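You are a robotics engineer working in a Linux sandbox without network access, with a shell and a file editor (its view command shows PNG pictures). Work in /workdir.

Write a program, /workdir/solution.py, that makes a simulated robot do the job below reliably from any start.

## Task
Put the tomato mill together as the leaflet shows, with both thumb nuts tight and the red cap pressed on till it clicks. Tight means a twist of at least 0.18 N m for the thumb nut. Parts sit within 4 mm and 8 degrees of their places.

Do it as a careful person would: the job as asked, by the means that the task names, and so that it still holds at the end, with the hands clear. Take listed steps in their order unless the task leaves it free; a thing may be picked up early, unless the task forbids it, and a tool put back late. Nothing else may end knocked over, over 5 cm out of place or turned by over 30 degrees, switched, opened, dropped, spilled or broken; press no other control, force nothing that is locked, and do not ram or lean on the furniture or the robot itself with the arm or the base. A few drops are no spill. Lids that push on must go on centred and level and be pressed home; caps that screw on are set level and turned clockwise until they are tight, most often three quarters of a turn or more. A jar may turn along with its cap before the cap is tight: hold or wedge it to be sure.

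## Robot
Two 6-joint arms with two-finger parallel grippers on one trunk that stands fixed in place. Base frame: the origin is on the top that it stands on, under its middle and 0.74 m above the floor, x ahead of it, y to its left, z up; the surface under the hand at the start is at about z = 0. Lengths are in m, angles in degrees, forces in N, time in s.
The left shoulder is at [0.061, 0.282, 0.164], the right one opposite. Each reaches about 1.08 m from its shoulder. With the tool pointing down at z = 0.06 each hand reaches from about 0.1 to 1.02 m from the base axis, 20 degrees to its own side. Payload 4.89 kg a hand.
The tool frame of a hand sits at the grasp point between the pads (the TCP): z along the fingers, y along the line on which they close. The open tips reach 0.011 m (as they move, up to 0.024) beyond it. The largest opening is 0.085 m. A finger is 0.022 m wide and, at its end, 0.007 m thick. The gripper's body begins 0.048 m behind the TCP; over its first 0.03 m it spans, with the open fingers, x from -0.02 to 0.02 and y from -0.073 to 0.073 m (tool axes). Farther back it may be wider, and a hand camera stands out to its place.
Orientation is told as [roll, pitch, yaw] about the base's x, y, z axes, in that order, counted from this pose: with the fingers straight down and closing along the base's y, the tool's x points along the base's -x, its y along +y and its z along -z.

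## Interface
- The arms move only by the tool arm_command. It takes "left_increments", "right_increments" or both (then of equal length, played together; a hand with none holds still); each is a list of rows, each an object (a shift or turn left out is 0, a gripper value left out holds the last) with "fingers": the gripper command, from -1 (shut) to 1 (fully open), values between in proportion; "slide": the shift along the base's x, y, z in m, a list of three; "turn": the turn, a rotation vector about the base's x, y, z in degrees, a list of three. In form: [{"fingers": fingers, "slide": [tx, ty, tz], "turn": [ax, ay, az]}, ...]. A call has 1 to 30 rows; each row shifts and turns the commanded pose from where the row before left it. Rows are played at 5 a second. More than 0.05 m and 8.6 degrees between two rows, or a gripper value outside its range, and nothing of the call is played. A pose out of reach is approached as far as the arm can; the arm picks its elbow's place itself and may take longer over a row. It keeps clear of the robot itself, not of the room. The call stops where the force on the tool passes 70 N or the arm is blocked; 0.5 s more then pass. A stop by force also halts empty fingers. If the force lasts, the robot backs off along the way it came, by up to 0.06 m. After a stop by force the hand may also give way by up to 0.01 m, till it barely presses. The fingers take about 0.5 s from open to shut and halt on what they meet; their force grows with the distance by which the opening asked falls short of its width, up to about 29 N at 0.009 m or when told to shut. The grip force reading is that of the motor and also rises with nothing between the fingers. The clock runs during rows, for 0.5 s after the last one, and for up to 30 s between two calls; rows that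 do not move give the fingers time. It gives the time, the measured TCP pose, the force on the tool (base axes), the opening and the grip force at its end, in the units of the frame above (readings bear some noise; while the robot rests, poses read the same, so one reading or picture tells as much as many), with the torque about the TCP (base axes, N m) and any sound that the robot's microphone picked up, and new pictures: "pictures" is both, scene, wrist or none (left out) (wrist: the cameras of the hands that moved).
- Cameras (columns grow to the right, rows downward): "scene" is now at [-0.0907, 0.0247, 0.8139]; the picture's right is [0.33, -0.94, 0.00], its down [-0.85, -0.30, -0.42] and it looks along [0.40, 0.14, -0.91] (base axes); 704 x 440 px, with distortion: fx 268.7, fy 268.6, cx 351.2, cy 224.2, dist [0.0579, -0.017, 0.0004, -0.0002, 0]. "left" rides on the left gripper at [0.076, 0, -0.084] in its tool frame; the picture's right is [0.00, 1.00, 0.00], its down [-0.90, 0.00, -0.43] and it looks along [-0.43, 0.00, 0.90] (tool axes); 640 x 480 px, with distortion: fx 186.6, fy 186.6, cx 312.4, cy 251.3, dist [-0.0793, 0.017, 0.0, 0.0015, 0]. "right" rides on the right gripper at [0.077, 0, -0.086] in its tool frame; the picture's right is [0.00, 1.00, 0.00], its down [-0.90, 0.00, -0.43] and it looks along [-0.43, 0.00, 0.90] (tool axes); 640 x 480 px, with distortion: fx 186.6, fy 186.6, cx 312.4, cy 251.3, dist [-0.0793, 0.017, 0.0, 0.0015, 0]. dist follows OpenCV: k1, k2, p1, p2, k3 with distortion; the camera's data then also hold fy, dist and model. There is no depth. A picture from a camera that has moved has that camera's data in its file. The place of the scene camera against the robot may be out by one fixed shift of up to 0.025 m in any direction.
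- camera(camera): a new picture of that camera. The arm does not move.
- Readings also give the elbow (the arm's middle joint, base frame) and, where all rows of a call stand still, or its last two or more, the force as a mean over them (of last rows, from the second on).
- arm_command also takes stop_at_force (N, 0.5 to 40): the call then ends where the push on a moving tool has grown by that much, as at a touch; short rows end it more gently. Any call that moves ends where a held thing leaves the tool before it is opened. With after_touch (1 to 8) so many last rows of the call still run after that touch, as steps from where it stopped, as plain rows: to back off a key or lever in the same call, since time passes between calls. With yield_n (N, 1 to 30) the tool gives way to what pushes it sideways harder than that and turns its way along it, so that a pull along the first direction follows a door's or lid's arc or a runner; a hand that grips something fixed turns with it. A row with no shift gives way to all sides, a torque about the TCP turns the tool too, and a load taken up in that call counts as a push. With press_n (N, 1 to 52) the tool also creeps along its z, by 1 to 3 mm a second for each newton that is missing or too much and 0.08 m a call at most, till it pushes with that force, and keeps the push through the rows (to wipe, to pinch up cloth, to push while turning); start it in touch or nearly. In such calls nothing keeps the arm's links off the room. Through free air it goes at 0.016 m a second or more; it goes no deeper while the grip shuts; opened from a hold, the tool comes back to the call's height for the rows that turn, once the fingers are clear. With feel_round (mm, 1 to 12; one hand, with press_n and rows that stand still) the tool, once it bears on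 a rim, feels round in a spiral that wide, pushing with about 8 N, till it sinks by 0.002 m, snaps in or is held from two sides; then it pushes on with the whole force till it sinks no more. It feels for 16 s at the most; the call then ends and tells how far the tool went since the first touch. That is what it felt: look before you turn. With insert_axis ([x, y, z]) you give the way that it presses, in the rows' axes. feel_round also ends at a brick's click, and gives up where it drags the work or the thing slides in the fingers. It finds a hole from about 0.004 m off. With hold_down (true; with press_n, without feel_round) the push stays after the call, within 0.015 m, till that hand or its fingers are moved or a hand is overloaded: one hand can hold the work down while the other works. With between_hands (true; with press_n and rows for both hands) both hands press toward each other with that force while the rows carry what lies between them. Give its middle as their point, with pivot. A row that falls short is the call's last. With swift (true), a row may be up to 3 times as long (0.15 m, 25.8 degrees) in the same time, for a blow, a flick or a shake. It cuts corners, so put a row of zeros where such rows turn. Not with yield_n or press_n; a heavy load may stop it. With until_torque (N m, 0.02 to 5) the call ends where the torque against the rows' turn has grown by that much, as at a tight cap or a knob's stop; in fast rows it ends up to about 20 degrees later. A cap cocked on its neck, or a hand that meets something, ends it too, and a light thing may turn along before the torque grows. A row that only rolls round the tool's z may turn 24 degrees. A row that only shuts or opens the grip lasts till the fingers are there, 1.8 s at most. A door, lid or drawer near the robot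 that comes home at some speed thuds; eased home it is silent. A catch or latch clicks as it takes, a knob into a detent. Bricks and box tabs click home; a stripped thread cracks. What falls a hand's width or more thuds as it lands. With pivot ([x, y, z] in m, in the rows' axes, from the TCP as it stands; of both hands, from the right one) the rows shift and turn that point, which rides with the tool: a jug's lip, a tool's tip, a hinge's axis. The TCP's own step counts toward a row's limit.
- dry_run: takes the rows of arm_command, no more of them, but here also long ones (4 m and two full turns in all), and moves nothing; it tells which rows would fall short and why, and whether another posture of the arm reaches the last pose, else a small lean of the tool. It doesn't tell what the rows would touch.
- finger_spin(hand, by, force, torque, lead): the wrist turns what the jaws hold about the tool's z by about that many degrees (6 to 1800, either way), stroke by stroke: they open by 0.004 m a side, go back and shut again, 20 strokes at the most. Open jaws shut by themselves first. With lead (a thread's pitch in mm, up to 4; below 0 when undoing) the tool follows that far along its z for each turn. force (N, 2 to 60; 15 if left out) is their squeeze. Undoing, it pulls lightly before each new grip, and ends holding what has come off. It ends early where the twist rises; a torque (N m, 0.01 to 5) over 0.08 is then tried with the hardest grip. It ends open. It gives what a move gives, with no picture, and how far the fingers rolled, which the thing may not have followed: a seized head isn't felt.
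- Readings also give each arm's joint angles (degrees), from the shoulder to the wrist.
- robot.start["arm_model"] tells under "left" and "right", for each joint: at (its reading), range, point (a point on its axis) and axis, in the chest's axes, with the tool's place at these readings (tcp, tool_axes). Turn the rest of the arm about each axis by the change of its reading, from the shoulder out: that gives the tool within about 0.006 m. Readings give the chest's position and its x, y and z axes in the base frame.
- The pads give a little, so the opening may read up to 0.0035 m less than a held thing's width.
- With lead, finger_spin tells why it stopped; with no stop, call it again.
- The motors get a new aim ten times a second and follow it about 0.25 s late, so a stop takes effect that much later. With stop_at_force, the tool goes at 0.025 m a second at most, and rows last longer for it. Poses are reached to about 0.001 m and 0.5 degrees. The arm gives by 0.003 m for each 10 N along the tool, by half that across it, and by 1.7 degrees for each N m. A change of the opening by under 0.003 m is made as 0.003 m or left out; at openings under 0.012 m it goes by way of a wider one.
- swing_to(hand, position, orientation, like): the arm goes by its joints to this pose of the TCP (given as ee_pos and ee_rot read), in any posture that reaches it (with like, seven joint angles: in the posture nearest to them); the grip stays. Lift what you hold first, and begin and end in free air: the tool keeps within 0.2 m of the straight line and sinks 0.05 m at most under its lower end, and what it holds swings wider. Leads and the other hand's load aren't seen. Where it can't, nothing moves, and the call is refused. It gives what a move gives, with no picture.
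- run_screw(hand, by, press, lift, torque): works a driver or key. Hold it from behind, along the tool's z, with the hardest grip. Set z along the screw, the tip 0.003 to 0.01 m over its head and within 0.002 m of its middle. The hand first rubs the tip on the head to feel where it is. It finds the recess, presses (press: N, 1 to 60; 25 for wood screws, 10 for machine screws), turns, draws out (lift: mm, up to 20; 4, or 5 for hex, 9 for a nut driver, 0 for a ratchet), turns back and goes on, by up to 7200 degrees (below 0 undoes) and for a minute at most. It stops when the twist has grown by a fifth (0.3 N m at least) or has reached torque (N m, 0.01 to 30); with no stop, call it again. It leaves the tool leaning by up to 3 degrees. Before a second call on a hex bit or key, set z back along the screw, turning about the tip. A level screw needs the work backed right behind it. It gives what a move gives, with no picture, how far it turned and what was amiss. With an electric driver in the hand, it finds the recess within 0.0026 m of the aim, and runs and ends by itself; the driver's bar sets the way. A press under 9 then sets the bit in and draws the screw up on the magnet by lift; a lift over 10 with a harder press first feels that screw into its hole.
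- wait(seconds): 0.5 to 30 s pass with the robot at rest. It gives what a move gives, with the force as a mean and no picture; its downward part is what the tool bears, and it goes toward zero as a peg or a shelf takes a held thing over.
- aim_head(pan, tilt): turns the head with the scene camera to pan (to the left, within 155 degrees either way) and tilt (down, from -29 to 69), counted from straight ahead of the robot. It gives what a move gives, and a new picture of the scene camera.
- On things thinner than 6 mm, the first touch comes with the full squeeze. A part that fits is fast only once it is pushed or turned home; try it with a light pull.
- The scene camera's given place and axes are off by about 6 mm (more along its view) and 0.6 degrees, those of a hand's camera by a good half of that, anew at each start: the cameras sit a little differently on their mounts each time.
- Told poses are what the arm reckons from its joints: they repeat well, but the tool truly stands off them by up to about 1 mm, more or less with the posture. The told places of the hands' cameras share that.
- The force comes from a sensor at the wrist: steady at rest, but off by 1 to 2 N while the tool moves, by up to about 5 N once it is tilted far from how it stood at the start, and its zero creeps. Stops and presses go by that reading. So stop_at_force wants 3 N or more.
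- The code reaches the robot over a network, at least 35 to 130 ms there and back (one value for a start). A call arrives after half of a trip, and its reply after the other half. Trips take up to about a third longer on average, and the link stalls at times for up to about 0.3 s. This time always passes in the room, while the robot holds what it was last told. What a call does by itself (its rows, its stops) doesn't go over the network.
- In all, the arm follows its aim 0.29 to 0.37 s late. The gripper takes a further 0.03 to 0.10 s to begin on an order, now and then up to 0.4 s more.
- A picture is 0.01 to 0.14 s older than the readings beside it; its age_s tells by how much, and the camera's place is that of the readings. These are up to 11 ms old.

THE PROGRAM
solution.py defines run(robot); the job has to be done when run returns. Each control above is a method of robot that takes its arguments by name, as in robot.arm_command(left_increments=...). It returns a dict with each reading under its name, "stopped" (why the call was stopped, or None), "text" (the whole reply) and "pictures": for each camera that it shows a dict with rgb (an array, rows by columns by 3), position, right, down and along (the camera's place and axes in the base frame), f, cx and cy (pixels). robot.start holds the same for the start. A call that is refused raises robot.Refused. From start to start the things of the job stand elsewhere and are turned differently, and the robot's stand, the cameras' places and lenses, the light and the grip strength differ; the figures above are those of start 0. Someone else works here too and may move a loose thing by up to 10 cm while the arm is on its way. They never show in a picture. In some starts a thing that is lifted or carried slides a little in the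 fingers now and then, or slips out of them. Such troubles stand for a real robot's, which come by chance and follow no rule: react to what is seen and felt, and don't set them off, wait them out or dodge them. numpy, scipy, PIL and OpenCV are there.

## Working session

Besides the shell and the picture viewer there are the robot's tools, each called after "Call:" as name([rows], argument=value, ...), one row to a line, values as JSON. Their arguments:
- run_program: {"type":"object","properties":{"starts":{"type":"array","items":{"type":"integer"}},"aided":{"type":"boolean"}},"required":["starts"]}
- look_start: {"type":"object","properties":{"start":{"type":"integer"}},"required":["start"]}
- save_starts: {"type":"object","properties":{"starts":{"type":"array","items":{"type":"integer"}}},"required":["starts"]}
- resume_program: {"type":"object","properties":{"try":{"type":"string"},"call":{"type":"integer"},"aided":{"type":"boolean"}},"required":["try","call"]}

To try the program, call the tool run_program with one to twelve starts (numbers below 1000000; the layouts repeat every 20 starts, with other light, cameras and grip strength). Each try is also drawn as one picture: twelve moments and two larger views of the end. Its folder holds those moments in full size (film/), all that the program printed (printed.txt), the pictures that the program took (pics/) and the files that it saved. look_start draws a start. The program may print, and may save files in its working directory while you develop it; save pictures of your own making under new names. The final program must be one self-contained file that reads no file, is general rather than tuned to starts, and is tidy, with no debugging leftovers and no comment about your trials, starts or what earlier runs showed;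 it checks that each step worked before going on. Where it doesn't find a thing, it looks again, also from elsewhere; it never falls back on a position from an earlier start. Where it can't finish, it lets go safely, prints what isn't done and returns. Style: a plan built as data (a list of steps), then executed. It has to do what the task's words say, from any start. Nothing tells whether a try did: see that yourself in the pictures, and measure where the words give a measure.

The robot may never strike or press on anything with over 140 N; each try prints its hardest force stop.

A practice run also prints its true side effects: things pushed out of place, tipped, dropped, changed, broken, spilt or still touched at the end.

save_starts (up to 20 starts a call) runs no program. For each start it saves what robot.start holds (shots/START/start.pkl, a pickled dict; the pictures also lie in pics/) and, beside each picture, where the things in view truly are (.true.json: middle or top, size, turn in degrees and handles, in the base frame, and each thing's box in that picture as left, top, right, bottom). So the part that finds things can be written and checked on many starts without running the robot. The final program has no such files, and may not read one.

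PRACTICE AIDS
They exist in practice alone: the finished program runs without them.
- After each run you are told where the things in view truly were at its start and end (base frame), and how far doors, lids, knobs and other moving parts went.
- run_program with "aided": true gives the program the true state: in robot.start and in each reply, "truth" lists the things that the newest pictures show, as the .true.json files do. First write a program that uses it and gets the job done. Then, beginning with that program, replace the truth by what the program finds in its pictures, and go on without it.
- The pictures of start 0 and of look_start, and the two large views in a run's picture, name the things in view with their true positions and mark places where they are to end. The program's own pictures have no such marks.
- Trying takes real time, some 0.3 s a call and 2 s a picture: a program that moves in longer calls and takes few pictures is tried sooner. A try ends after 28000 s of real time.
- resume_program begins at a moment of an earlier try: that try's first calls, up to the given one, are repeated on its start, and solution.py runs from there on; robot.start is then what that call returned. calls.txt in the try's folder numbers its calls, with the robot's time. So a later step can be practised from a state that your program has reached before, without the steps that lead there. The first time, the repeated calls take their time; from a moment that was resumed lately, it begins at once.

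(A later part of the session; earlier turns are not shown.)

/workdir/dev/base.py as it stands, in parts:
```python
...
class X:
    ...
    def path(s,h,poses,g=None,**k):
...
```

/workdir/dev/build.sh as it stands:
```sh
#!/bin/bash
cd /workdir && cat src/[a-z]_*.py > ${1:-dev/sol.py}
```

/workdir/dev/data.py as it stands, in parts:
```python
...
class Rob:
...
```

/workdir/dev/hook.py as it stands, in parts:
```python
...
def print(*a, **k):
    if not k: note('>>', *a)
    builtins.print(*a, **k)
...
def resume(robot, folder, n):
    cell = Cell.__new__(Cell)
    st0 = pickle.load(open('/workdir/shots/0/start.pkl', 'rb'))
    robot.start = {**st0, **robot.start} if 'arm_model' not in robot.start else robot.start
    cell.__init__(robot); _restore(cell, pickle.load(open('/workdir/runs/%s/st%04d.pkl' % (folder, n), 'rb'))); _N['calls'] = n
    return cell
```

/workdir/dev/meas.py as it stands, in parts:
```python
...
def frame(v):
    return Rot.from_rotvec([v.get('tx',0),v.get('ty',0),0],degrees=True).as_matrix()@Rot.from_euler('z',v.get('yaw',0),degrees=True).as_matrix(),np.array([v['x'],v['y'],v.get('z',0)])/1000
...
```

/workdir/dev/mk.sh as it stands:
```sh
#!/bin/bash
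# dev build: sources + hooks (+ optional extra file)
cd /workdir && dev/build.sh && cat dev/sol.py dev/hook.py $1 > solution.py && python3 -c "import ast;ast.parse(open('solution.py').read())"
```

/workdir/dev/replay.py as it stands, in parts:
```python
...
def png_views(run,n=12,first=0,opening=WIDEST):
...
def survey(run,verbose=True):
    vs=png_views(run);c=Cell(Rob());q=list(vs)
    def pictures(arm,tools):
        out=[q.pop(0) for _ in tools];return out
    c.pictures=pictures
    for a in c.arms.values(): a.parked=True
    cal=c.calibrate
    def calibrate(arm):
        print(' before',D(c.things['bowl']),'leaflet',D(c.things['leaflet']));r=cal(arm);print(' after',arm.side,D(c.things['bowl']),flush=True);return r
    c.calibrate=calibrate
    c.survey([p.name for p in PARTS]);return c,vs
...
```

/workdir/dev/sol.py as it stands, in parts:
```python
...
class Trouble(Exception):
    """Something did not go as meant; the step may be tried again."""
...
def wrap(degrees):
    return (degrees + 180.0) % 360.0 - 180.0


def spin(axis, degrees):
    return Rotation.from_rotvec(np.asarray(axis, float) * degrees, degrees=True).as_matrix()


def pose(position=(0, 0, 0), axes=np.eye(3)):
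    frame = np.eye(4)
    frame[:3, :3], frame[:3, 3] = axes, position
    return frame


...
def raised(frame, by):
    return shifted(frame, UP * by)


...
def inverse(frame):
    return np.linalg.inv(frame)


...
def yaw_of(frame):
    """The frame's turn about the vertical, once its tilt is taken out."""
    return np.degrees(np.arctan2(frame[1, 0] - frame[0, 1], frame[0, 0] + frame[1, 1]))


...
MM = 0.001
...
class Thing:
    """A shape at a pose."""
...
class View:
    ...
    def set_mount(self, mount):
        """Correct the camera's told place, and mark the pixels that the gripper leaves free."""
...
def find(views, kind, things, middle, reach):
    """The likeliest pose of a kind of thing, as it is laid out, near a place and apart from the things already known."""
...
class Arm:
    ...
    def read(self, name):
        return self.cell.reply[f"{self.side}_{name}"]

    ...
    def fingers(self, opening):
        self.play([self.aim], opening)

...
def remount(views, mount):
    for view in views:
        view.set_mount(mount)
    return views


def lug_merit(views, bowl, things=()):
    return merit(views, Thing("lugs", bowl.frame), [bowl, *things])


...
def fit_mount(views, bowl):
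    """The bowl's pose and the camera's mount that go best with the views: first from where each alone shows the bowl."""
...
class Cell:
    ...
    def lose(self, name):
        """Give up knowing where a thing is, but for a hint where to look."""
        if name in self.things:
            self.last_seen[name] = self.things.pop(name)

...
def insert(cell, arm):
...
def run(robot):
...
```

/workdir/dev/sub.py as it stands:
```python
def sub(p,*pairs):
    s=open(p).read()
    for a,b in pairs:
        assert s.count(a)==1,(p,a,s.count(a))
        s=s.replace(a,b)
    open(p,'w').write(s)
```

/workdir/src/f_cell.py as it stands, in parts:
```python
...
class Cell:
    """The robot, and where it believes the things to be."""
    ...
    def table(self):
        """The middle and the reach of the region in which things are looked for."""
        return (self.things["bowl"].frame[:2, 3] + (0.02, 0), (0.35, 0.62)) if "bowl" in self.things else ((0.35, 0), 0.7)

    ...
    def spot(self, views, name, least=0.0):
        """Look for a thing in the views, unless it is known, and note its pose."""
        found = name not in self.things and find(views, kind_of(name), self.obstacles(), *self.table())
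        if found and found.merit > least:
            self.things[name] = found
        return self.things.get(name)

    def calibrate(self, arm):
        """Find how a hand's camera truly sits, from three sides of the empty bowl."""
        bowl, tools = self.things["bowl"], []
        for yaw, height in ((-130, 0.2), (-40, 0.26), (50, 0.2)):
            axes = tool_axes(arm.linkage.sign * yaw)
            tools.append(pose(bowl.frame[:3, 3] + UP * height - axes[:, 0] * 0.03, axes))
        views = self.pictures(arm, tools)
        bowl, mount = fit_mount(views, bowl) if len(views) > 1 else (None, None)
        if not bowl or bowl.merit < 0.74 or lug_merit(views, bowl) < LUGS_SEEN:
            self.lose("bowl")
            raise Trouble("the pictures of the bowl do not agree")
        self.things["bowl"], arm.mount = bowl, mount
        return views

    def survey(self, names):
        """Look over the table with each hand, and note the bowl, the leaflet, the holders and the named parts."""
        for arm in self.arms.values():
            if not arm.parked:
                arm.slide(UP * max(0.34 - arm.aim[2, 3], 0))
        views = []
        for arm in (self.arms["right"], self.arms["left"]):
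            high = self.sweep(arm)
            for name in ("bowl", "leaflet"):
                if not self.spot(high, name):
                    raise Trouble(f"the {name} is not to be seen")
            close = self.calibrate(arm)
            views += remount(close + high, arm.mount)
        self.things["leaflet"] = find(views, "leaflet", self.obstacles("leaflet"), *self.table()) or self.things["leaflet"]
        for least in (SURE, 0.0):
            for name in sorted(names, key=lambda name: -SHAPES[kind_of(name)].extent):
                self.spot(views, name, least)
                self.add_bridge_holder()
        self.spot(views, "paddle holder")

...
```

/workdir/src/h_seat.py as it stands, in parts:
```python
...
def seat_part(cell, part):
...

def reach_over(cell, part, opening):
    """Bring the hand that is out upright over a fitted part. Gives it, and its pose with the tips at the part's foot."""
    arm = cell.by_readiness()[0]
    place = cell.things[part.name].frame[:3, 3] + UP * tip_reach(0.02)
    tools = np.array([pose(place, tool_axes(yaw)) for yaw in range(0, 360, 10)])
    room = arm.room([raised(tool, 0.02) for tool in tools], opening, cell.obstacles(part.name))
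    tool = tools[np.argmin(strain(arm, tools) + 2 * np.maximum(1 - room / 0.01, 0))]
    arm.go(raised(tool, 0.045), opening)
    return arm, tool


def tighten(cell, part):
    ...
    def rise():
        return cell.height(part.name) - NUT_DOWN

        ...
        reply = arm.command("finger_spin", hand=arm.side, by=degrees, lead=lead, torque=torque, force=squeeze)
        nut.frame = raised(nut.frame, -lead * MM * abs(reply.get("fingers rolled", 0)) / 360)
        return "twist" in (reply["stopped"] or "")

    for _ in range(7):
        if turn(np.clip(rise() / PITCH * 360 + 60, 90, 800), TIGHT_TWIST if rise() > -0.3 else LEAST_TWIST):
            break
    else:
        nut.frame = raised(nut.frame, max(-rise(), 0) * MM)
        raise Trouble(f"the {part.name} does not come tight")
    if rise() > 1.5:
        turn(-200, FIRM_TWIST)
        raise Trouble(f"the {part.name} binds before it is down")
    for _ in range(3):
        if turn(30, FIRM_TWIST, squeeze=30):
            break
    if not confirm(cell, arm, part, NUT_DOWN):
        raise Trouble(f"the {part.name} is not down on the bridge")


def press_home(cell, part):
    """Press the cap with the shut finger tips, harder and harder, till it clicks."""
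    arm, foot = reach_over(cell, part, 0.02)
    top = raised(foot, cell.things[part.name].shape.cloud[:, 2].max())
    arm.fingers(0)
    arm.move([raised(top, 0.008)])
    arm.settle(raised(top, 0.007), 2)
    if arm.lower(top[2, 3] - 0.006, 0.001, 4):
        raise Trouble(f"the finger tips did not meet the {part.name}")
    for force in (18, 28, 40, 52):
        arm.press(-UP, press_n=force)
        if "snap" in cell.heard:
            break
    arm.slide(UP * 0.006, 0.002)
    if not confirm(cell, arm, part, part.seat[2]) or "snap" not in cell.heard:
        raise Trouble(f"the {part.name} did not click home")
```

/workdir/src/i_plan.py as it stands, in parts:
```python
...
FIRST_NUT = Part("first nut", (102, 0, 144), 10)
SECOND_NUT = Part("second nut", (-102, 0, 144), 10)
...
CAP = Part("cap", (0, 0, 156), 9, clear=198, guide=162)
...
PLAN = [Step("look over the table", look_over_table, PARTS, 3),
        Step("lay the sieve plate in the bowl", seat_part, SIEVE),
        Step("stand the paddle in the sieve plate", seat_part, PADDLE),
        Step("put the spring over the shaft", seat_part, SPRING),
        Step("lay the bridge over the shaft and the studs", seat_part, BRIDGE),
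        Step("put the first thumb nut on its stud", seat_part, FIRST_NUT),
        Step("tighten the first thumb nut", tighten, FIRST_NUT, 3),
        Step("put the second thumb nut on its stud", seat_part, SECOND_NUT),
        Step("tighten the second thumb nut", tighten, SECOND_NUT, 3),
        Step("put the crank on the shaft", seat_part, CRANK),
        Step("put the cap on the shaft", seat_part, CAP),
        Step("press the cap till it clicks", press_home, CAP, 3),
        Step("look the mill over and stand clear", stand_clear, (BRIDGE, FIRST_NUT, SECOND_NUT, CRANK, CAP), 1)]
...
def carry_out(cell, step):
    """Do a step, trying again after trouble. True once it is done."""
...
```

Call:
run_program(starts=[200,201,202,203,204,205,206,207,208,209,210,211], aided=true)

```text
start 200: the program ran to its end; ended at 77 s after 34 calls; force stops 0; side effects: none; picture: runs/033_start200/film.png
truly, at the start (base frame, m): sieve plate middle [0.117, 0.209, 0.01], turned 178.0 degrees; mill paddle middle [0.369, 0.238, 0.059], turned -82.0 degrees; coil spring middle [0.233, 0.428, 0.016], turned -149.0 degrees; mill bridge middle [0.192, -0.157, 0.016], turned -14.0 degrees; mill crank middle [0.243, -0.306, 0.023], turned 23.0 degrees; thumb nut middle [0.381, -0.189, 0.008], turned -105.0 degrees; thumb nut middle [0.388, -0.343, 0.008], turned 178.0 degrees; crank cap middle [0.587, 0.223, 0.009], turned -54.0 degrees; leaflet middle [0.587, -0.029, 0.133], turned -87.0 degrees; paddle holder middle [0.369, 0.238, 0.014], turned -82.0 degrees; mill bowl middle [0.29, 0.05, 0.077], turned -90.0 degrees
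truly, at the end (base frame, m): sieve plate middle [0.117, 0.209, 0.01], turned 178.0 degrees; mill paddle middle [0.369, 0.238, 0.059], turned -82.0 degrees; coil spring middle [0.233, 0.428, 0.016], turned -149.0 degrees; mill bridge middle [0.192, -0.157, 0.016], turned -14.0 degrees; mill crank middle [0.243, -0.306, 0.023], turned 23.0 degrees; thumb nut middle [0.381, -0.189, 0.008], turned -105.0 degrees; thumb nut middle [0.388, -0.343, 0.008], turned 178.0 degrees; crank cap middle [0.587, 0.223, 0.009], turned -54.0 degrees; mill bowl middle [0.29, 0.05, 0.077], turned -90.0 degrees; paddle holder middle [0.369, 0.238, 0.014], turned -82.0 degrees; leaflet middle [0.587, -0.029, 0.133], turned -87.0 degrees; bridge holder middle [0.192, -0.157, 0.006], turned -104.0 degrees
CHECK True bowl 0.1mm -0.2deg m0.88 | 282 MB

start 201: the program ran to its end; ended at 76 s after 34 calls; force stops 0; side effects: none; picture: runs/033_start201/film.png
truly, at the start (base frame, m): sieve plate middle [0.247, 0.406, 0.01], turned 25.0 degrees; mill paddle middle [0.497, 0.349, 0.044], turned 106.0 degrees; coil spring middle [0.204, 0.14, 0.016], turned 150.0 degrees; mill bridge middle [0.348, -0.13, 0.016], turned 4.0 degrees; mill crank middle [0.561, 0.075, 0.023], turned -114.0 degrees; thumb nut middle [0.329, -0.26, 0.008], turned 114.0 degrees; thumb nut middle [0.562, -0.046, 0.008], turned -57.0 degrees; crank cap middle [0.311, 0.223, 0.009], turned 117.0 degrees; mill bowl middle [0.34, 0.05, 0.077], turned -90.0 degrees; leaflet middle [0.71, 0.036, 0.133], turned -90.0 degrees; paddle holder middle [0.473, 0.254, 0.014], turned -77.0 degrees; bridge holder middle [0.348, -0.13, 0.006], turned -86.0 degrees
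truly, at the end (base frame, m): sieve plate middle [0.247, 0.406, 0.01], turned 25.0 degrees; mill paddle middle [0.497, 0.349, 0.044], turned 106.0 degrees; coil spring middle [0.204, 0.14, 0.016], turned 150.0 degrees; mill bridge middle [0.348, -0.13, 0.016], turned 4.0 degrees; mill crank middle [0.561, 0.075, 0.023], turned -114.0 degrees; thumb nut middle [0.329, -0.26, 0.008], turned 114.0 degrees; thumb nut middle [0.562, -0.046, 0.008], turned -57.0 degrees; crank cap middle [0.311, 0.223, 0.009], turned 117.0 degrees; mill bowl middle [0.34, 0.05, 0.077], turned -90.0 degrees; bridge holder middle [0.348, -0.13, 0.006], turned -86.0 degrees; paddle holder middle [0.473, 0.254, 0.014], turned -77.0 degrees; leaflet middle [0.71, 0.036, 0.133], turned -90.0 degrees
CHECK True bowl 0.8mm 0.2deg m0.85 | 276 MB

start 202: the program ran to its end; ended at 75 s after 34 calls; force stops 0; side effects: none; picture: runs/033_start202/film.png
truly, at the start (base frame, m): sieve plate middle [0.293, 0.354, 0.01], turned 119.0 degrees; mill paddle middle [0.463, 0.356, 0.044], turned -55.0 degrees; coil spring middle [0.198, 0.109, 0.016], turned 151.0 degrees; mill bridge middle [0.299, -0.191, 0.016], turned -15.0 degrees; mill crank middle [0.52, -0.388, 0.023], turned -131.0 degrees; thumb nut middle [0.438, -0.267, 0.008], turned 69.0 degrees; thumb nut middle [0.239, -0.357, 0.008], turned -157.0 degrees; crank cap middle [0.484, 0.106, 0.009], turned 77.0 degrees; mill bowl middle [0.34, 0.0, 0.077], turned -90.0 degrees; leaflet middle [0.642, -0.058, 0.133], turned -85.0 degrees; paddle holder middle [0.435, 0.205, 0.014], turned -90.0 degrees
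truly, at the end (base frame, m): sieve plate middle [0.293, 0.354, 0.01], turned 119.0 degrees; mill paddle middle [0.463, 0.356, 0.044], turned -55.0 degrees; coil spring middle [0.198, 0.109, 0.016], turned 151.0 degrees; mill bridge middle [0.299, -0.191, 0.016], turned -15.0 degrees; mill crank middle [0.52, -0.388, 0.023], turned -131.0 degrees; thumb nut middle [0.438, -0.267, 0.008], turned 69.0 degrees; thumb nut middle [0.239, -0.357, 0.008], turned -157.0 degrees; mill bowl middle [0.34, 0.0, 0.077], turned -90.0 degrees; paddle holder middle [0.435, 0.205, 0.014], turned -90.0 degrees; bridge holder middle [0.299, -0.191, 0.006], turned -105.0 degrees; leaflet middle [0.642, -0.058, 0.133], turned -85.0 degrees
CHECK True bowl 1.0mm 0.2deg m0.86 | 276 MB

start 203: the program ran to its end; ended at 76 s after 34 calls; force stops 0; side effects: none; picture: runs/033_start203/film.png
truly, at the start (base frame, m): sieve plate middle [0.177, 0.287, 0.01], turned 2.0 degrees; mill paddle middle [0.391, 0.154, 0.044], turned 9.0 degrees; coil spring middle [0.231, 0.426, 0.016], turned -137.0 degrees; mill bridge middle [0.192, -0.126, 0.016], turned -12.0 degrees; mill crank middle [0.242, -0.257, 0.023], turned -84.0 degrees; thumb nut middle [0.35, -0.241, 0.008], turned -124.0 degrees; thumb nut middle [0.109, -0.232, 0.008], turned 64.0 degrees; crank cap middle [0.358, 0.372, 0.009], turned 112.0 degrees; leaflet middle [0.579, -0.021, 0.133], turned -87.0 degrees; paddle holder middle [0.335, 0.255, 0.014], turned -90.0 degrees; mill bowl middle [0.24, 0.05, 0.077], turned -90.0 degrees
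truly, at the end (base frame, m): sieve plate middle [0.177, 0.287, 0.01], turned 2.0 degrees; mill paddle middle [0.391, 0.154, 0.044], turned 9.0 degrees; coil spring middle [0.231, 0.426, 0.016], turned -137.0 degrees; mill bridge middle [0.192, -0.126, 0.016], turned -12.0 degrees; mill crank middle [0.242, -0.257, 0.023], turned -84.0 degrees; thumb nut middle [0.35, -0.241, 0.008], turned -124.0 degrees; thumb nut middle [0.109, -0.232, 0.008], turned 64.0 degrees; crank cap middle [0.358, 0.372, 0.009], turned 112.0 degrees; mill bowl middle [0.24, 0.05, 0.077], turned -90.0 degrees; paddle holder middle [0.335, 0.255, 0.014], turned -90.0 degrees; bridge holder middle [0.192, -0.126, 0.006], turned -102.0 degrees; leaflet middle [0.579, -0.021, 0.133], turned -87.0 degrees
CHECK True bowl 0.3mm -0.2deg m0.86 | 279 MB

start 204: the program ran to its end; ended at 77 s after 34 calls; force stops 0; side effects: none; picture: runs/033_start204/film.png
truly, at the start (base frame, m): sieve plate middle [0.222, 0.403, 0.01], turned -153.0 degrees; mill paddle middle [0.411, 0.4, 0.044], turned -84.0 degrees; coil spring middle [0.437, 0.177, 0.016], turned 134.0 degrees; mill bridge middle [0.24, -0.175, 0.016], turned 14.0 degrees; mill crank middle [0.504, -0.375, 0.023], turned 88.0 degrees; thumb nut middle [0.298, -0.305, 0.008], turned 132.0 degrees; thumb nut middle [0.07, -0.169, 0.008], turned -93.0 degrees; crank cap middle [0.511, 0.253, 0.009], turned -77.0 degrees; leaflet middle [0.613, -0.028, 0.133], turned -77.0 degrees; paddle holder middle [0.385, 0.255, 0.014], turned -90.0 degrees; mill bowl middle [0.29, 0.05, 0.077], turned -90.0 degrees; bridge holder middle [0.24, -0.175, 0.006], turned -76.0 degrees
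truly, at the end (base frame, m): sieve plate middle [0.222, 0.403, 0.01], turned -153.0 degrees; mill paddle middle [0.411, 0.4, 0.044], turned -84.0 degrees; coil spring middle [0.437, 0.177, 0.016], turned 134.0 degrees; mill bridge middle [0.24, -0.175, 0.016], turned 14.0 degrees; mill crank middle [0.504, -0.375, 0.023], turned 88.0 degrees; thumb nut middle [0.298, -0.305, 0.008], turned 132.0 degrees; thumb nut middle [0.07, -0.169, 0.008], turned -93.0 degrees; crank cap middle [0.511, 0.253, 0.009], turned -77.0 degrees; mill bowl middle [0.29, 0.05, 0.077], turned -90.0 degrees; paddle holder middle [0.385, 0.255, 0.014], turned -90.0 degrees; bridge holder middle [0.24, -0.175, 0.006], turned -76.0 degrees; leaflet middle [0.613, -0.028, 0.133], turned -77.0 degrees
CHECK True bowl 0.7mm 0.0deg m0.86 | 276 MB

start 205: the program ran to its end; ended at 76 s after 34 calls; force stops 0; side effects: none; picture: runs/033_start205/film.png
truly, at the start (base frame, m): sieve plate middle [0.22, 0.354, 0.01], turned 114.0 degrees; mill paddle middle [0.492, 0.418, 0.044], turned 10.0 degrees; coil spring middle [0.328, 0.385, 0.016], turned 77.0 degrees; mill bridge middle [0.37, -0.085, 0.016], turned 0.0 degrees; mill crank middle [0.333, -0.185, 0.023], turned -70.0 degrees; thumb nut middle [0.225, -0.161, 0.008], turned 150.0 degrees; thumb nut middle [0.514, -0.167, 0.008], turned -70.0 degrees; crank cap middle [0.566, 0.255, 0.009], turned -152.0 degrees; mill bowl middle [0.34, 0.1, 0.077], turned -90.0 degrees; bridge holder middle [0.37, -0.085, 0.006], turned -90.0 degrees; paddle holder middle [0.435, 0.305, 0.014], turned -90.0 degrees
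truly, at the end (base frame, m): sieve plate middle [0.22, 0.354, 0.01], turned 114.0 degrees; mill paddle middle [0.492, 0.418, 0.044], turned 10.0 degrees; coil spring middle [0.328, 0.385, 0.016], turned 77.0 degrees; mill bridge middle [0.37, -0.085, 0.016], turned 0.0 degrees; mill crank middle [0.333, -0.185, 0.023], turned -70.0 degrees; thumb nut middle [0.225, -0.161, 0.008], turned 150.0 degrees; thumb nut middle [0.514, -0.167, 0.008], turned -70.0 degrees; crank cap middle [0.566, 0.255, 0.009], turned -152.0 degrees; mill bowl middle [0.34, 0.1, 0.077], turned -90.0 degrees; paddle holder middle [0.435, 0.305, 0.014], turned -90.0 degrees; bridge holder middle [0.37, -0.085, 0.006], turned -90.0 degrees; leaflet middle [0.703, 0.12, 0.133], turned -89.0 degrees
CHECK True bowl 0.9mm -0.2deg m0.87 | 284 MB

start 206: the program ran to its end; ended at 75 s after 34 calls; force stops 0; side effects: none; picture: runs/033_start206/film.png
truly, at the start (base frame, m): sieve plate middle [0.083, 0.25, 0.01], turned 26.0 degrees; mill paddle middle [0.457, 0.119, 0.044], turned 172.0 degrees; coil spring middle [0.221, 0.376, 0.016], turned 124.0 degrees; mill bridge middle [0.315, -0.127, 0.016], turned -1.0 degrees; mill crank middle [0.234, -0.425, 0.023], turned 32.0 degrees; thumb nut middle [0.262, -0.204, 0.008], turned 69.0 degrees; thumb nut middle [0.309, -0.289, 0.008], turned 157.0 degrees; crank cap middle [0.386, 0.365, 0.009], turned -1.0 degrees; leaflet middle [0.642, 0.146, 0.133], turned -94.0 degrees; paddle holder middle [0.385, 0.255, 0.014], turned -90.0 degrees; mill bowl middle [0.29, 0.05, 0.077], turned -90.0 degrees; bridge holder middle [0.315, -0.127, 0.006], turned -91.0 degrees
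truly, at the end (base frame, m): sieve plate middle [0.083, 0.25, 0.01], turned 26.0 degrees; mill paddle middle [0.457, 0.119, 0.044], turned 172.0 degrees; coil spring middle [0.221, 0.376, 0.016], turned 124.0 degrees; mill bridge middle [0.315, -0.127, 0.016], turned -1.0 degrees; mill crank middle [0.234, -0.425, 0.023], turned 32.0 degrees; thumb nut middle [0.262, -0.204, 0.008], turned 69.0 degrees; thumb nut middle [0.309, -0.289, 0.008], turned 157.0 degrees; crank cap middle [0.386, 0.365, 0.009], turned -1.0 degrees; mill bowl middle [0.29, 0.05, 0.077], turned -90.0 degrees; paddle holder middle [0.385, 0.255, 0.014], turned -90.0 degrees; bridge holder middle [0.315, -0.127, 0.006], turned -91.0 degrees; leaflet middle [0.642, 0.146, 0.133], turned -94.0 degrees
CHECK True bowl 1.3mm -0.0deg m0.86 | 283 MB

start 207: the program ran to its end; ended at 74 s after 34 calls; force stops 0; side effects: none; picture: runs/033_start207/film.png
truly, at the start (base frame, m): sieve plate middle [0.271, 0.199, 0.01], turned 173.0 degrees; mill paddle middle [0.526, 0.254, 0.043], turned 68.0 degrees; coil spring middle [0.479, 0.032, 0.016], turned 17.0 degrees; mill bridge middle [0.385, -0.186, 0.016], turned 16.0 degrees; mill crank middle [0.352, -0.317, 0.023], turned 91.0 degrees; thumb nut middle [0.442, -0.366, 0.008], turned -30.0 degrees; thumb nut middle [0.519, -0.352, 0.008], turned -65.0 degrees; crank cap middle [0.423, 0.336, 0.009], turned -166.0 degrees; mill bowl middle [0.34, 0.0, 0.077], turned -90.0 degrees; bridge holder middle [0.385, -0.186, 0.006], turned -74.0 degrees; leaflet middle [0.688, -0.063, 0.133], turned -88.0 degrees; paddle holder middle [0.457, 0.205, 0.014], turned -107.0 degrees
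truly, at the end (base frame, m): sieve plate middle [0.271, 0.199, 0.01], turned 173.0 degrees; mill paddle middle [0.526, 0.254, 0.043], turned 68.0 degrees; mill bridge middle [0.385, -0.186, 0.016], turned 16.0 degrees; mill crank middle [0.352, -0.317, 0.023], turned 91.0 degrees; thumb nut middle [0.442, -0.366, 0.008], turned -30.0 degrees; thumb nut middle [0.519, -0.352, 0.008], turned -65.0 degrees; crank cap middle [0.423, 0.336, 0.009], turned -166.0 degrees; mill bowl middle [0.34, 0.0, 0.077], turned -90.0 degrees; paddle holder middle [0.457, 0.205, 0.014], turned -107.0 degrees; bridge holder middle [0.385, -0.186, 0.006], turned -74.0 degrees; leaflet middle [0.688, -0.063, 0.133], turned -88.0 degrees
CHECK True bowl 0.3mm 0.1deg m0.86 | 283 MB

start 208: the program ran to its end; ended at 74 s after 34 calls; force stops 0; side effects: none; picture: runs/033_start208/film.png
truly, at the start (base frame, m): sieve plate middle [0.169, 0.248, 0.01], turned -102.0 degrees; mill paddle middle [0.552, 0.422, 0.044], turned -92.0 degrees; coil spring middle [0.302, 0.444, 0.016], turned -29.0 degrees; mill bridge middle [0.265, -0.072, 0.016], turned 9.0 degrees; mill crank middle [0.452, -0.314, 0.023], turned -102.0 degrees; thumb nut middle [0.363, -0.24, 0.008], turned -32.0 degrees; thumb nut middle [0.375, -0.167, 0.008], turned 63.0 degrees; crank cap middle [0.373, 0.312, 0.009], turned -47.0 degrees; leaflet middle [0.652, 0.021, 0.133], turned -98.0 degrees; paddle holder middle [0.459, 0.352, 0.014], turned -105.0 degrees; mill bowl middle [0.34, 0.1, 0.077], turned -90.0 degrees; bridge holder middle [0.265, -0.072, 0.006], turned -81.0 degrees
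truly, at the end (base frame, m): sieve plate middle [0.169, 0.248, 0.01], turned -102.0 degrees; mill paddle middle [0.552, 0.422, 0.044], turned -92.0 degrees; coil spring middle [0.302, 0.444, 0.016], turned -29.0 degrees; mill bridge middle [0.265, -0.072, 0.016], turned 9.0 degrees; mill crank middle [0.452, -0.314, 0.023], turned -102.0 degrees; thumb nut middle [0.363, -0.24, 0.008], turned -32.0 degrees; thumb nut middle [0.375, -0.167, 0.008], turned 63.0 degrees; crank cap middle [0.373, 0.312, 0.009], turned -47.0 degrees; mill bowl middle [0.34, 0.1, 0.077], turned -90.0 degrees; bridge holder middle [0.265, -0.072, 0.006], turned -81.0 degrees; paddle holder middle [0.459, 0.352, 0.014], turned -105.0 degrees; leaflet middle [0.652, 0.021, 0.133], turned -98.0 degrees
CHECK True bowl 0.5mm -0.1deg m0.88 | 284 MB

start 209: the program ran to its end; ended at 78 s after 34 calls; force stops 0; side effects: none; picture: runs/033_start209/film.png
truly, at the start (base frame, m): sieve plate middle [0.15, 0.288, 0.01], turned -103.0 degrees; mill paddle middle [0.368, 0.504, 0.044], turned 13.0 degrees; coil spring middle [0.306, 0.305, 0.016], turned -91.0 degrees; mill bridge middle [0.331, -0.083, 0.016], turned 17.0 degrees; mill crank middle [0.134, -0.193, 0.023], turned 73.0 degrees; thumb nut middle [0.345, -0.265, 0.008], turned 94.0 degrees; thumb nut middle [0.435, -0.213, 0.008], turned -149.0 degrees; crank cap middle [0.207, 0.441, 0.009], turned -136.0 degrees; leaflet middle [0.654, 0.03, 0.133], turned -103.0 degrees; mill bowl middle [0.34, 0.1, 0.077], turned -90.0 degrees; bridge holder middle [0.331, -0.083, 0.006], turned -73.0 degrees; paddle holder middle [0.435, 0.305, 0.014], turned -90.0 degrees
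truly, at the end (base frame, m): sieve plate middle [0.15, 0.288, 0.01], turned -103.0 degrees; mill paddle middle [0.368, 0.504, 0.044], turned 13.0 degrees; coil spring middle [0.306, 0.305, 0.016], turned -91.0 degrees; mill bridge middle [0.331, -0.083, 0.016], turned 17.0 degrees; mill crank middle [0.134, -0.193, 0.023], turned 73.0 degrees; thumb nut middle [0.345, -0.265, 0.008], turned 94.0 degrees; thumb nut middle [0.435, -0.213, 0.008], turned -149.0 degrees; crank cap middle [0.207, 0.441, 0.009], turned -136.0 degrees; mill bowl middle [0.34, 0.1, 0.077], turned -90.0 degrees; paddle holder middle [0.435, 0.305, 0.014], turned -90.0 degrees; bridge holder middle [0.331, -0.083, 0.006], turned -73.0 degrees; leaflet middle [0.654, 0.03, 0.133], turned -103.0 degrees
CHECK True bowl 1.2mm -0.2deg m0.84 | 278 MB

start 210: the program ran to its end; ended at 75 s after 34 calls; force stops 0; side effects: none; picture: runs/033_start210/film.png
truly, at the start (base frame, m): sieve plate middle [0.112, 0.14, 0.01], turned -25.0 degrees; mill paddle middle [0.369, 0.168, 0.051], turned 97.0 degrees; coil spring middle [0.206, 0.254, 0.016], turned 124.0 degrees; mill bridge middle [0.314, -0.226, 0.016], turned 4.0 degrees; mill crank middle [0.112, -0.267, 0.023], turned -97.0 degrees; thumb nut middle [0.468, -0.224, 0.008], turned 12.0 degrees; thumb nut middle [0.354, -0.301, 0.008], turned 35.0 degrees; crank cap middle [0.349, 0.306, 0.009], turned -25.0 degrees; leaflet middle [0.632, -0.172, 0.133], turned -90.0 degrees; bridge holder middle [0.314, -0.226, 0.006], turned -86.0 degrees; mill bowl middle [0.29, -0.05, 0.077], turned -90.0 degrees; paddle holder middle [0.368, 0.202, 0.014], turned -80.0 degrees
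truly, at the end (base frame, m): sieve plate middle [0.112, 0.14, 0.01], turned -25.0 degrees; mill paddle middle [0.369, 0.168, 0.051], turned 97.0 degrees; coil spring middle [0.206, 0.254, 0.016], turned 124.0 degrees; mill bridge middle [0.314, -0.226, 0.016], turned 4.0 degrees; mill crank middle [0.112, -0.267, 0.023], turned -97.0 degrees; thumb nut middle [0.468, -0.224, 0.008], turned 12.0 degrees; thumb nut middle [0.354, -0.301, 0.008], turned 35.0 degrees; crank cap middle [0.349, 0.306, 0.009], turned -25.0 degrees; mill bowl middle [0.29, -0.05, 0.077], turned -90.0 degrees; bridge holder middle [0.314, -0.226, 0.006], turned -86.0 degrees; paddle holder middle [0.368, 0.202, 0.014], turned -80.0 degrees; leaflet middle [0.632, -0.172, 0.133], turned -90.0 degrees
CHECK True bowl 0.5mm 0.0deg m0.86; paddle holder 10.5mm 0.0deg m0.47 | 278 MB

start 211: the program ran to its end; ended at 78 s after 34 calls; force stops 0; side effects: none; picture: runs/033_start211/film.png
truly, at the start (base frame, m): sieve plate middle [0.154, 0.271, 0.01], turned -163.0 degrees; mill paddle middle [0.507, 0.425, 0.044], turned -101.0 degrees; coil spring middle [0.361, 0.53, 0.016], turned -89.0 degrees; mill bridge middle [0.277, -0.031, 0.016], turned -5.0 degrees; mill crank middle [0.493, 0.082, 0.023], turned 9.0 degrees; thumb nut middle [0.45, -0.163, 0.008], turned 148.0 degrees; thumb nut middle [0.341, -0.133, 0.008], turned 35.0 degrees; crank cap middle [0.243, 0.447, 0.009], turned -142.0 degrees; leaflet middle [0.684, 0.104, 0.133], turned -81.0 degrees
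truly, at the end (base frame, m): sieve plate middle [0.154, 0.271, 0.01], turned -163.0 degrees; mill paddle middle [0.507, 0.425, 0.044], turned -101.0 degrees; coil spring middle [0.361, 0.53, 0.016], turned -89.0 degrees; mill bridge middle [0.277, -0.031, 0.016], turned -5.0 degrees; mill crank middle [0.493, 0.082, 0.023], turned 9.0 degrees; thumb nut middle [0.45, -0.163, 0.008], turned 148.0 degrees; thumb nut middle [0.341, -0.133, 0.008], turned 35.0 degrees; crank cap middle [0.243, 0.447, 0.009], turned -142.0 degrees; mill bowl middle [0.344, 0.15, 0.077], turned -93.0 degrees; paddle holder middle [0.404, 0.379, 0.014], turned -114.0 degrees; bridge holder middle [0.277, -0.031, 0.006], turned -95.0 degrees; leaflet middle [0.684, 0.104, 0.133], turned -81.0 degrees
CHECK True bowl 0.6mm -0.0deg m0.86 | 282 MB
```

```bash
cd /workdir/dev; cat > t_stress.py <<'E'
from replay import *
from multiprocessing import Pool
def mounts(run):
    vs=png_views(run);b=find(vs[:3],'bowl',[],(0.35,0),0.7)
    b,mr=fit_mount(vs[3:6],b);b2,ml=fit_mount(vs[9:12],b)
    lf=find(remount(vs[:6],mr)+remount(vs[6:],ml),'leaflet',[b2],b2.frame[:2,3]+(.02,0),(.35,.62))
    return vs,b2,lf,mr,ml
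def vec(m): return np.r_[m[:3,3]*1e3,Rotation.from_matrix(m[:3,:3]).as_rotvec(degrees=True)]
def one(run):
    vs,B,LF,mr,ml=mounts(run);rng=np.random.default_rng(abs(hash(run[-3:]))%9999);out=[]
    base=[v.told@(mr if v.side=='right' else ml) for v in vs]
    for k in range(int(os.environ.get('K',3))):
        e=rng.normal(size=6)*SIG*float(os.environ.get('S',1.6))
        for v,t in zip(vs,base): v.told=t@inverse(pose(e[:3]*1e-3,spin(e[3:],1)));v.set_mount(np.eye(4))
        b=find(vs[:3],'bowl',[],(0.35,0),0.7)
        if not b: out.append('NOBOWL %s'%np.round(e,1));continue
        lf=find(vs[:3],'leaflet',[b],b.frame[:2,3]+(.02,0),(.35,.62))
        le=np.linalg.norm((lf.frame-LF.frame)[:2,3])*1e3 if lf else 999
        b1,m=fit_mount(vs[3:6],b);lm=lug_merit(vs[3:6],b1)
        err=np.linalg.norm((b1.frame-B.frame)[:2,3])*1e3;dy=wrap(2*(yaw_of(b1.frame)-yaw_of(B.frame)))/2
        bad=b1.merit<.74 or lm<.45
        out.append('%sf%.2f %.0fmm lf%.0f -> %.1f/%.1f m%.2f'%('REJ %s '%np.round(e,1) if bad else '!!! ' if err>2.5 or abs(dy)>1.2 else '',b.merit,np.linalg.norm((b.frame-B.frame)[:2,3])*1e3,le,err,dy,b1.merit))
    return run[-3:]+' '+' | '.join(out),vec(mr),vec(ml)
SIG=np.array([3.5,3.5,5.5,.35,.35,.35])
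if __name__=='__main__':
    rs=[os.path.basename(p) for a in sys.argv[1:] for p in sorted(glob.glob('/workdir/runs/%s*'%a))];M=[]
    with Pool(2) as p:
        for l,a,b in p.imap(one,rs): print(l,flush=True);M+=[a,b]
    print(np.round(np.mean(M,0),2),np.round(np.std(M,0),2),np.round(np.abs(M).max(0),2))
E
time python3 t_stress.py 032 033
```

```text
126 f0.62 10mm lf11 -> 0.6/-0.9 m0.86 | f0.58 1mm lf13 -> 0.6/-1.0 m0.86 | f0.52 2mm lf19 -> 0.6/-0.5 m0.86
127 f0.68 17mm lf19 -> 1.7/0.9 m0.87 | f0.69 5mm lf4 -> 1.7/-0.3 m0.87 | f0.41 14mm lf8 -> 1.6/-0.8 m0.87
128 f0.63 3mm lf2 -> 0.3/-0.2 m0.87 | f0.59 13mm lf19 -> 0.3/-0.7 m0.87 | NOBOWL [  9.    3.6 -22.1   0.    0.2  -0.3]
129 f0.36 20mm lf4 -> 1.6/0.9 m0.86 | f0.39 22mm lf121 -> 1.5/0.2 m0.86 | f0.71 5mm lf1 -> 1.4/-0.7 m0.87
130 NOBOWL [  6.7   3.8 -13.4   0.   -0.6   0.2] | f0.73 7mm lf10 -> 0.6/0.1 m0.87 | f0.74 11mm lf14 -> 0.6/1.1 m0.87
131 f0.42 17mm lf26 -> 0.5/0.2 m0.86 | NOBOWL [  2.   -1.6 -20.2  -0.   -0.2   0.3] | !!! f0.51 10mm lf24 -> 0.7/-1.3 m0.87
132 f0.68 13mm lf23 -> 0.8/0.9 m0.86 | f0.62 7mm lf6 -> 0.8/0.9 m0.86 | f0.33 17mm lf16 -> 0.8/0.0 m0.86
133 f0.58 15mm lf20 -> 1.5/-1.2 m0.87 | f0.64 5mm lf9 -> 1.5/-0.4 m0.87 | !!! f0.58 9mm lf22 -> 1.5/-1.5 m0.87
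134 f0.73 5mm lf6 -> 1.7/0.2 m0.89 | f0.40 6mm lf5 -> 1.7/0.4 m0.89 | f0.52 12mm lf8 -> 1.7/0.5 m0.89
135 f0.74 5mm lf8 -> 0.4/-0.1 m0.87 | f0.51 16mm lf16 -> 0.4/-0.3 m0.87 | f0.67 1mm lf5 -> 0.4/1.0 m0.87
136 f0.78 2mm lf4 -> 0.5/-0.3 m0.85 | f0.78 5mm lf6 -> 0.5/-0.8 m0.85 | f0.52 3mm lf7 -> 0.5/0.2 m0.85
137 f0.62 16mm lf24 -> 1.2/-0.6 m0.86 | f0.72 5mm lf10 -> 1.2/-0.3 m0.86 | f0.51 23mm lf29 -> 1.2/-0.8 m0.86
200 f0.66 9mm lf9 -> 1.2/0.5 m0.89 | !!! f0.46 1mm lf6 -> 1.2/1.5 m0.89 | !!! f0.54 13mm lf19 -> 1.2/1.8 m0.89
201 f0.55 5mm lf9 -> 0.8/-0.6 m0.86 | f0.56 4mm lf7 -> 0.8/-0.5 m0.86 | f0.80 3mm lf7 -> 0.8/-0.7 m0.86
202 f0.67 8mm lf13 -> 1.1/-1.1 m0.88 | f0.52 10mm lf13 -> 1.1/-0.6 m0.88 | f0.44 16mm lf8 -> 1.1/-0.9 m0.88
203 f0.68 9mm lf3 -> 0.9/-0.0 m0.87 | f0.47 15mm lf12 -> 0.9/0.5 m0.87 | f0.70 8mm lf9 -> 0.9/0.7 m0.87
204 f0.69 3mm lf4 -> 0.8/0.3 m0.88 | f0.61 11mm lf11 -> 0.8/0.4 m0.88 | f0.70 10mm lf6 -> 0.8/-0.5 m0.88
205 f0.72 5mm lf2 -> 1.5/0.4 m0.89 | f0.68 4mm lf4 -> 1.5/-0.2 m0.89 | f0.71 4mm lf10 -> 1.5/-0.2 m0.89
206 f0.46 4mm lf12 -> 1.8/-0.5 m0.86 | f0.36 3mm lf10 -> 1.8/-0.7 m0.86 | f0.75 6mm lf7 -> 1.8/-0.3 m0.86
207 f0.48 8mm lf999 -> 0.4/-0.5 m0.87 | f0.76 6mm lf12 -> 0.3/-0.2 m0.87 | !!! f0.50 6mm lf8 -> 0.2/1.4 m0.87
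208 f0.45 10mm lf14 -> 0.4/0.6 m0.86 | f0.79 7mm lf8 -> 0.4/-0.8 m0.86 | f0.51 10mm lf3 -> 0.4/0.3 m0.86
209 f0.48 22mm lf13 -> 1.3/-0.6 m0.86 | f0.52 13mm lf3 -> 1.3/0.2 m0.86 | f0.63 7mm lf6 -> 1.3/-0.3 m0.86
210 f0.74 6mm lf9 -> 0.9/-0.4 m0.87 | f0.67 10mm lf13 -> 0.9/-0.9 m0.87 | f0.64 7mm lf4 -> 0.9/0.3 m0.87
211 f0.56 4mm lf4 -> 1.2/0.1 m0.87 | f0.66 3mm lf3 -> 1.2/0.4 m0.87 | f0.31 16mm lf4 -> 1.2/0.4 m0.87
[-0.45 -0.07 -1.2  -0.1   0.14  0.07] [1.93 1.72 4.5  0.25 0.23 0.15] [ 5.29  5.93 10.08  0.67  0.68  0.42]
real	4m33.229s
user	8m36.050s
sys	0m4.133s
```

```bash
cd /workdir; python3 - <<'E'
import sys; sys.path.insert(0,'dev')
from sub import sub
sub('src/f_cell.py',('''    def calibrate(self, arm):''','''    def get_bearings(self, views):
        """Note roughly where the bowl and the leaflet are; the camera may still be well off along its view."""
        def bowl_merit(mount):
            bowl = find(remount(views, mount), "bowl", [], *self.table())
            return bowl.merit if bowl else 0.0

        remount(views, max((pose((0, 0, off)) for off in (0, -0.012, 0.012)), key=bowl_merit))
        for name in ("bowl", "leaflet"):
            if not self.spot(views, name):
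                raise Trouble(f"the {name} is not to be seen")

    def calibrate(self, arm):'''),
('''            for name in ("bowl", "leaflet"):
                if not self.spot(high, name):
                    raise Trouble(f"the {name} is not to be seen")
            close =''','''            if not self.things.keys() >= {"bowl", "leaflet"}:
                self.get_bearings(high)
            close ='''))
sub('dev/t_stress.py',("""        b=find(vs[:3],'bowl',[],(0.35,0),0.7)
        if not b: out.append('NOBOWL %s'%np.round(e,1));continue
        lf=find(vs[:3],'leaflet',[b],b.frame[:2,3]+(.02,0),(.35,.62))
""","""        c=Cell(Rob())
        with suppress(Trouble): c.get_bearings(vs[:3])
        b,lf=c.things.get('bowl'),c.things.get('leaflet')
        if not b: out.append('NOBOWL %s'%np.round(e,1));continue
"""),("SIG=np.array([3.5,3.5,5.5,.35,.35,.35])","SIG=np.array([2,2,5.5,.3,.3,.3])"),("abs(dy)>1.2","abs(dy-e[5]*0)>2"),("abs(hash(run[-3:]))%9999","int(run[-3:])"))
E
dev/build.sh; cd dev; time S=2 python3 t_stress.py 032 033
```

```text
126 f0.50 4mm lf10 -> 0.6/0.0 m0.85 | f0.57 6mm lf5 -> 0.5/-1.4 m0.86 | f0.65 3mm lf6 -> 0.6/-0.8 m0.86
127 f0.61 11mm lf21 -> 1.7/1.6 m0.87 | f0.76 5mm lf7 -> 1.7/-0.1 m0.87 | f0.69 9mm lf10 -> 1.7/1.1 m0.87
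128 f0.79 9mm lf13 -> 0.3/-0.7 m0.87 | f0.50 12mm lf10 -> 0.3/0.4 m0.87 | f0.68 4mm lf10 -> 0.4/0.7 m0.87
129 f0.72 7mm lf8 -> 1.5/-0.4 m0.87 | f0.66 3mm lf9 -> 1.6/0.6 m0.86 | f0.53 7mm lf2 -> 1.4/-1.3 m0.87
130 f0.67 5mm lf3 -> 0.6/1.7 m0.87 | f0.81 1mm lf2 -> 0.6/1.1 m0.87 | f0.76 4mm lf4 -> 0.6/0.4 m0.87
131 f0.60 9mm lf17 -> 0.6/-0.6 m0.87 | f0.65 2mm lf6 -> 0.7/-1.4 m0.87 | NOBOWL [-5.5 -0.2 29.   0.8 -0.3 -1.5]
132 f0.58 5mm lf8 -> 0.8/-0.5 m0.86 | f0.67 7mm lf10 -> 0.8/0.6 m0.86 | f0.53 4mm lf10 -> 0.8/1.1 m0.86
133 f0.71 2mm lf8 -> 1.5/-0.7 m0.87 | f0.68 15mm lf17 -> 1.5/-1.0 m0.87 | f0.61 6mm lf20 -> 1.5/-1.5 m0.87
134 f0.73 3mm lf4 -> 1.6/-0.1 m0.89 | f0.72 7mm lf4 -> 1.6/0.0 m0.89 | f0.75 8mm lf5 -> 1.6/-0.2 m0.89
135 f0.69 9mm lf11 -> 0.4/-0.7 m0.87 | f0.74 4mm lf7 -> 0.4/0.5 m0.87 | f0.60 11mm lf21 -> 0.4/1.8 m0.87
136 f0.71 11mm lf20 -> 0.5/-0.8 m0.85 | f0.70 7mm lf5 -> 0.5/-0.4 m0.85 | f0.70 5mm lf4 -> 0.5/-0.2 m0.85
137 f0.70 8mm lf5 -> 1.2/-0.9 m0.86 | f0.47 14mm lf16 -> 1.2/-1.6 m0.86 | f0.71 9mm lf17 -> 1.2/-0.2 m0.86
200 f0.69 4mm lf5 -> 1.2/0.5 m0.89 | f0.67 3mm lf5 -> 1.1/-0.9 m0.89 | f0.67 7mm lf10 -> 1.2/0.9 m0.89
201 f0.46 17mm lf9 -> 0.8/-0.8 m0.86 | f0.82 1mm lf5 -> 0.8/0.2 m0.86 | f0.66 2mm lf12 -> 0.8/-1.9 m0.86
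202 f0.69 4mm lf3 -> 1.1/0.6 m0.88 | f0.69 7mm lf8 -> 1.1/0.0 m0.88 | f0.74 10mm lf12 -> 1.1/-0.3 m0.88
203 f0.64 4mm lf11 -> 0.9/1.7 m0.87 | f0.71 2mm lf5 -> 0.9/-0.4 m0.87 | f0.63 4mm lf6 -> 0.9/-0.6 m0.87
204 f0.56 3mm lf7 -> 0.8/-0.5 m0.88 | f0.66 8mm lf8 -> 0.8/-0.1 m0.88 | f0.82 2mm lf5 -> 0.8/-0.7 m0.88
205 f0.60 7mm lf8 -> 1.4/-0.3 m0.89 | f0.79 6mm lf2 -> 1.5/0.1 m0.89 | f0.74 8mm lf19 -> 1.6/1.2 m0.89
206 f0.83 3mm lf8 -> 1.8/-0.3 m0.86 | f0.60 15mm lf15 -> 1.8/-0.4 m0.86 | f0.74 3mm lf15 -> 1.8/0.6 m0.86
207 f0.76 4mm lf6 -> 0.3/0.5 m0.87 | f0.79 2mm lf15 -> 0.3/-0.0 m0.87 | f0.61 3mm lf8 -> 0.4/-1.3 m0.87
208 f0.65 11mm lf16 -> 0.4/-0.3 m0.86 | f0.66 9mm lf9 -> 0.4/-0.4 m0.86 | f0.68 9mm lf15 -> 0.4/-0.3 m0.86
209 f0.55 8mm lf3 -> 1.3/-1.0 m0.86 | f0.74 9mm lf13 -> 1.3/1.3 m0.86 | f0.63 5mm lf13 -> 1.3/-0.9 m0.86
210 f0.74 5mm lf9 -> 0.9/0.4 m0.87 | f0.68 6mm lf4 -> 0.9/0.6 m0.87 | f0.65 11mm lf12 -> 0.9/0.8 m0.86
211 f0.55 8mm lf2 -> 1.3/-0.6 m0.87 | f0.41 11mm lf8 -> 1.2/0.5 m0.87 | f0.77 2mm lf5 -> 1.2/0.9 m0.87
[-0.45 -0.07 -1.2  -0.1   0.14  0.07] [1.93 1.72 4.5  0.25 0.23 0.15] [ 5.29  5.93 10.08  0.67  0.68  0.42]
real	6m21.561s
user	12m1.004s
sys	0m4.144s
```

```bash
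cd /workdir; python3 - <<'E'
import sys; sys.path.insert(0,'dev')
from sub import sub
sub('src/h_seat.py',('''def reach_over(cell, part, opening):
    """Bring the hand that is out upright over a fitted part. Gives it, and its pose with the tips at the part's foot."""
''','''def come_off(cell, part):
    """Note that a part is no longer on its seat."""
    cell.fitted.remove(part.name)
    cell.lose(part.name)
    return Trouble(f"the {part.name} has come off")


def reach_over(cell, part, opening):
    """Bring the hand that is out upright over a fitted part. Gives it, and its pose with the tips at the part's foot."""
    if part.name not in cell.fitted:
        seat_part(cell, part)
'''),
('''        nut.frame = raised(nut.frame, max(-rise(), 0) * MM)
''','''        nut.frame = raised(nut.frame, max(-rise(), 0) * MM)
        arm.fingers(0)
        if arm.read("opening") < 0.012:
            raise come_off(cell, part)
'''),
('''        raise Trouble(f"the finger tips did not meet the {part.name}")''','''        raise come_off(cell, part)'''))
sub('src/i_plan.py',("tighten, FIRST_NUT, 3)","tighten, FIRST_NUT, 5)"),("tighten, SECOND_NUT, 3)","tighten, SECOND_NUT, 5)"),("press_home, CAP, 3)","press_home, CAP, 5)"))
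E
grep -n "on_seat bridge\|grasp first nut" runs/031_start114/trace.txt
cat > dev/x_missing.py <<'E'

def run(robot):
    cell=resume(robot,'031_start114',N0)
    for step in PLAN[5:]:
        p=step.subject
        if step.action is seat_part and p in (FIRST_NUT,CAP):
            cell.things[p.name]=Thing(p.kind,cell.things['bowl'].frame@pose(np.multiply(p.seat,MM)));cell.fitted.append(p.name);continue
        print(step.words,carry_out(cell,step))
E
```

```text
44:[132] on_seat bridge True views 1 [  0.13  -0.09 130.  ] yaw -0.19 tilt 0.4 m0.76 bowl m0.87 t=270
45:[132] grasp first nut right (0, 0, 10.5) turn 0 lean 0 cost 0.0 slant -0 depth 6.0
105:[301] on_seat bridge True views 3 [  0.35   0.2  130.  ] yaw -0.04 tilt 2.7 m0.69 bowl m0.89 t=890
```

```bash
cd /workdir; sed -i 's/N0/132/' dev/x_missing.py; dev/mk.sh dev/x_missing.py; sed -n '130,134p' runs/031_start114/calls.txt
```

```text
130 268.4 s arm_command
131 269.7 s arm_command
132 269.8 s camera
133 272.0 s arm_command
134 275.4 s arm_command
```

Call:
resume_program(try="031_start114", call=132, aided=false)

```text
start 114: the program ran to its end; ended at 1301 s after 232 calls; force stops 0; side effects: none; picture: runs/034_start114/film.png
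truly, at the start (base frame, m): sieve plate middle [0.117, 0.212, 0.01], turned -90.0 degrees; mill paddle middle [0.37, 0.246, 0.059], turned -78.0 degrees; coil spring middle [0.413, 0.099, 0.016], turned -61.0 degrees; mill bridge middle [0.369, -0.188, 0.016], turned -18.0 degrees; mill crank middle [0.094, -0.274, 0.023], turned 73.0 degrees; thumb nut middle [0.384, -0.329, 0.008], turned -163.0 degrees; thumb nut middle [0.315, -0.28, 0.008], turned 76.0 degrees; crank cap middle [0.252, 0.314, 0.009], turned 52.0 degrees; leaflet middle [0.606, 0.025, 0.133], turned -88.0 degrees; paddle holder middle [0.37, 0.246, 0.014], turned -78.0 degrees; mill bowl middle [0.29, 0.0, 0.077], turned -90.0 degrees
truly, at the end (base frame, m): sieve plate middle [0.288, -0.002, 0.08], turned -119.0 degrees; mill paddle middle [0.288, -0.002, 0.12], turned -90.0 degrees; coil spring middle [0.289, -0.003, 0.113], turned 164.0 degrees; mill bridge middle [0.289, -0.002, 0.134], turned 90.0 degrees; mill crank middle [0.288, -0.038, 0.164], turned -90.0 degrees; thumb nut middle [0.289, 0.1, 0.146], turned -119.0 degrees; thumb nut middle [0.288, -0.104, 0.146], turned 82.0 degrees; crank cap middle [0.288, -0.002, 0.164], turned 76.0 degrees
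Trouble in 'tighten the first thumb nut': the first nut has come off.
tighten the first thumb nut True
Trouble in 'put the second thumb nut on its stud': the second nut is not where it was.
put the second thumb nut on its stud True
tighten the second thumb nut True
put the crank on the shaft True
Trouble in 'press the cap till it clicks': the cap has come off.
press the cap till it clicks True
look the mill over and stand clear True
```

```bash
cd /workdir; dev/mk.sh; rm -rf bak/src_035; cp -r src bak/src_035; awk 'length>126{print FILENAME": "FNR": "$0}' src/*.py
```

```text
(no output)
```

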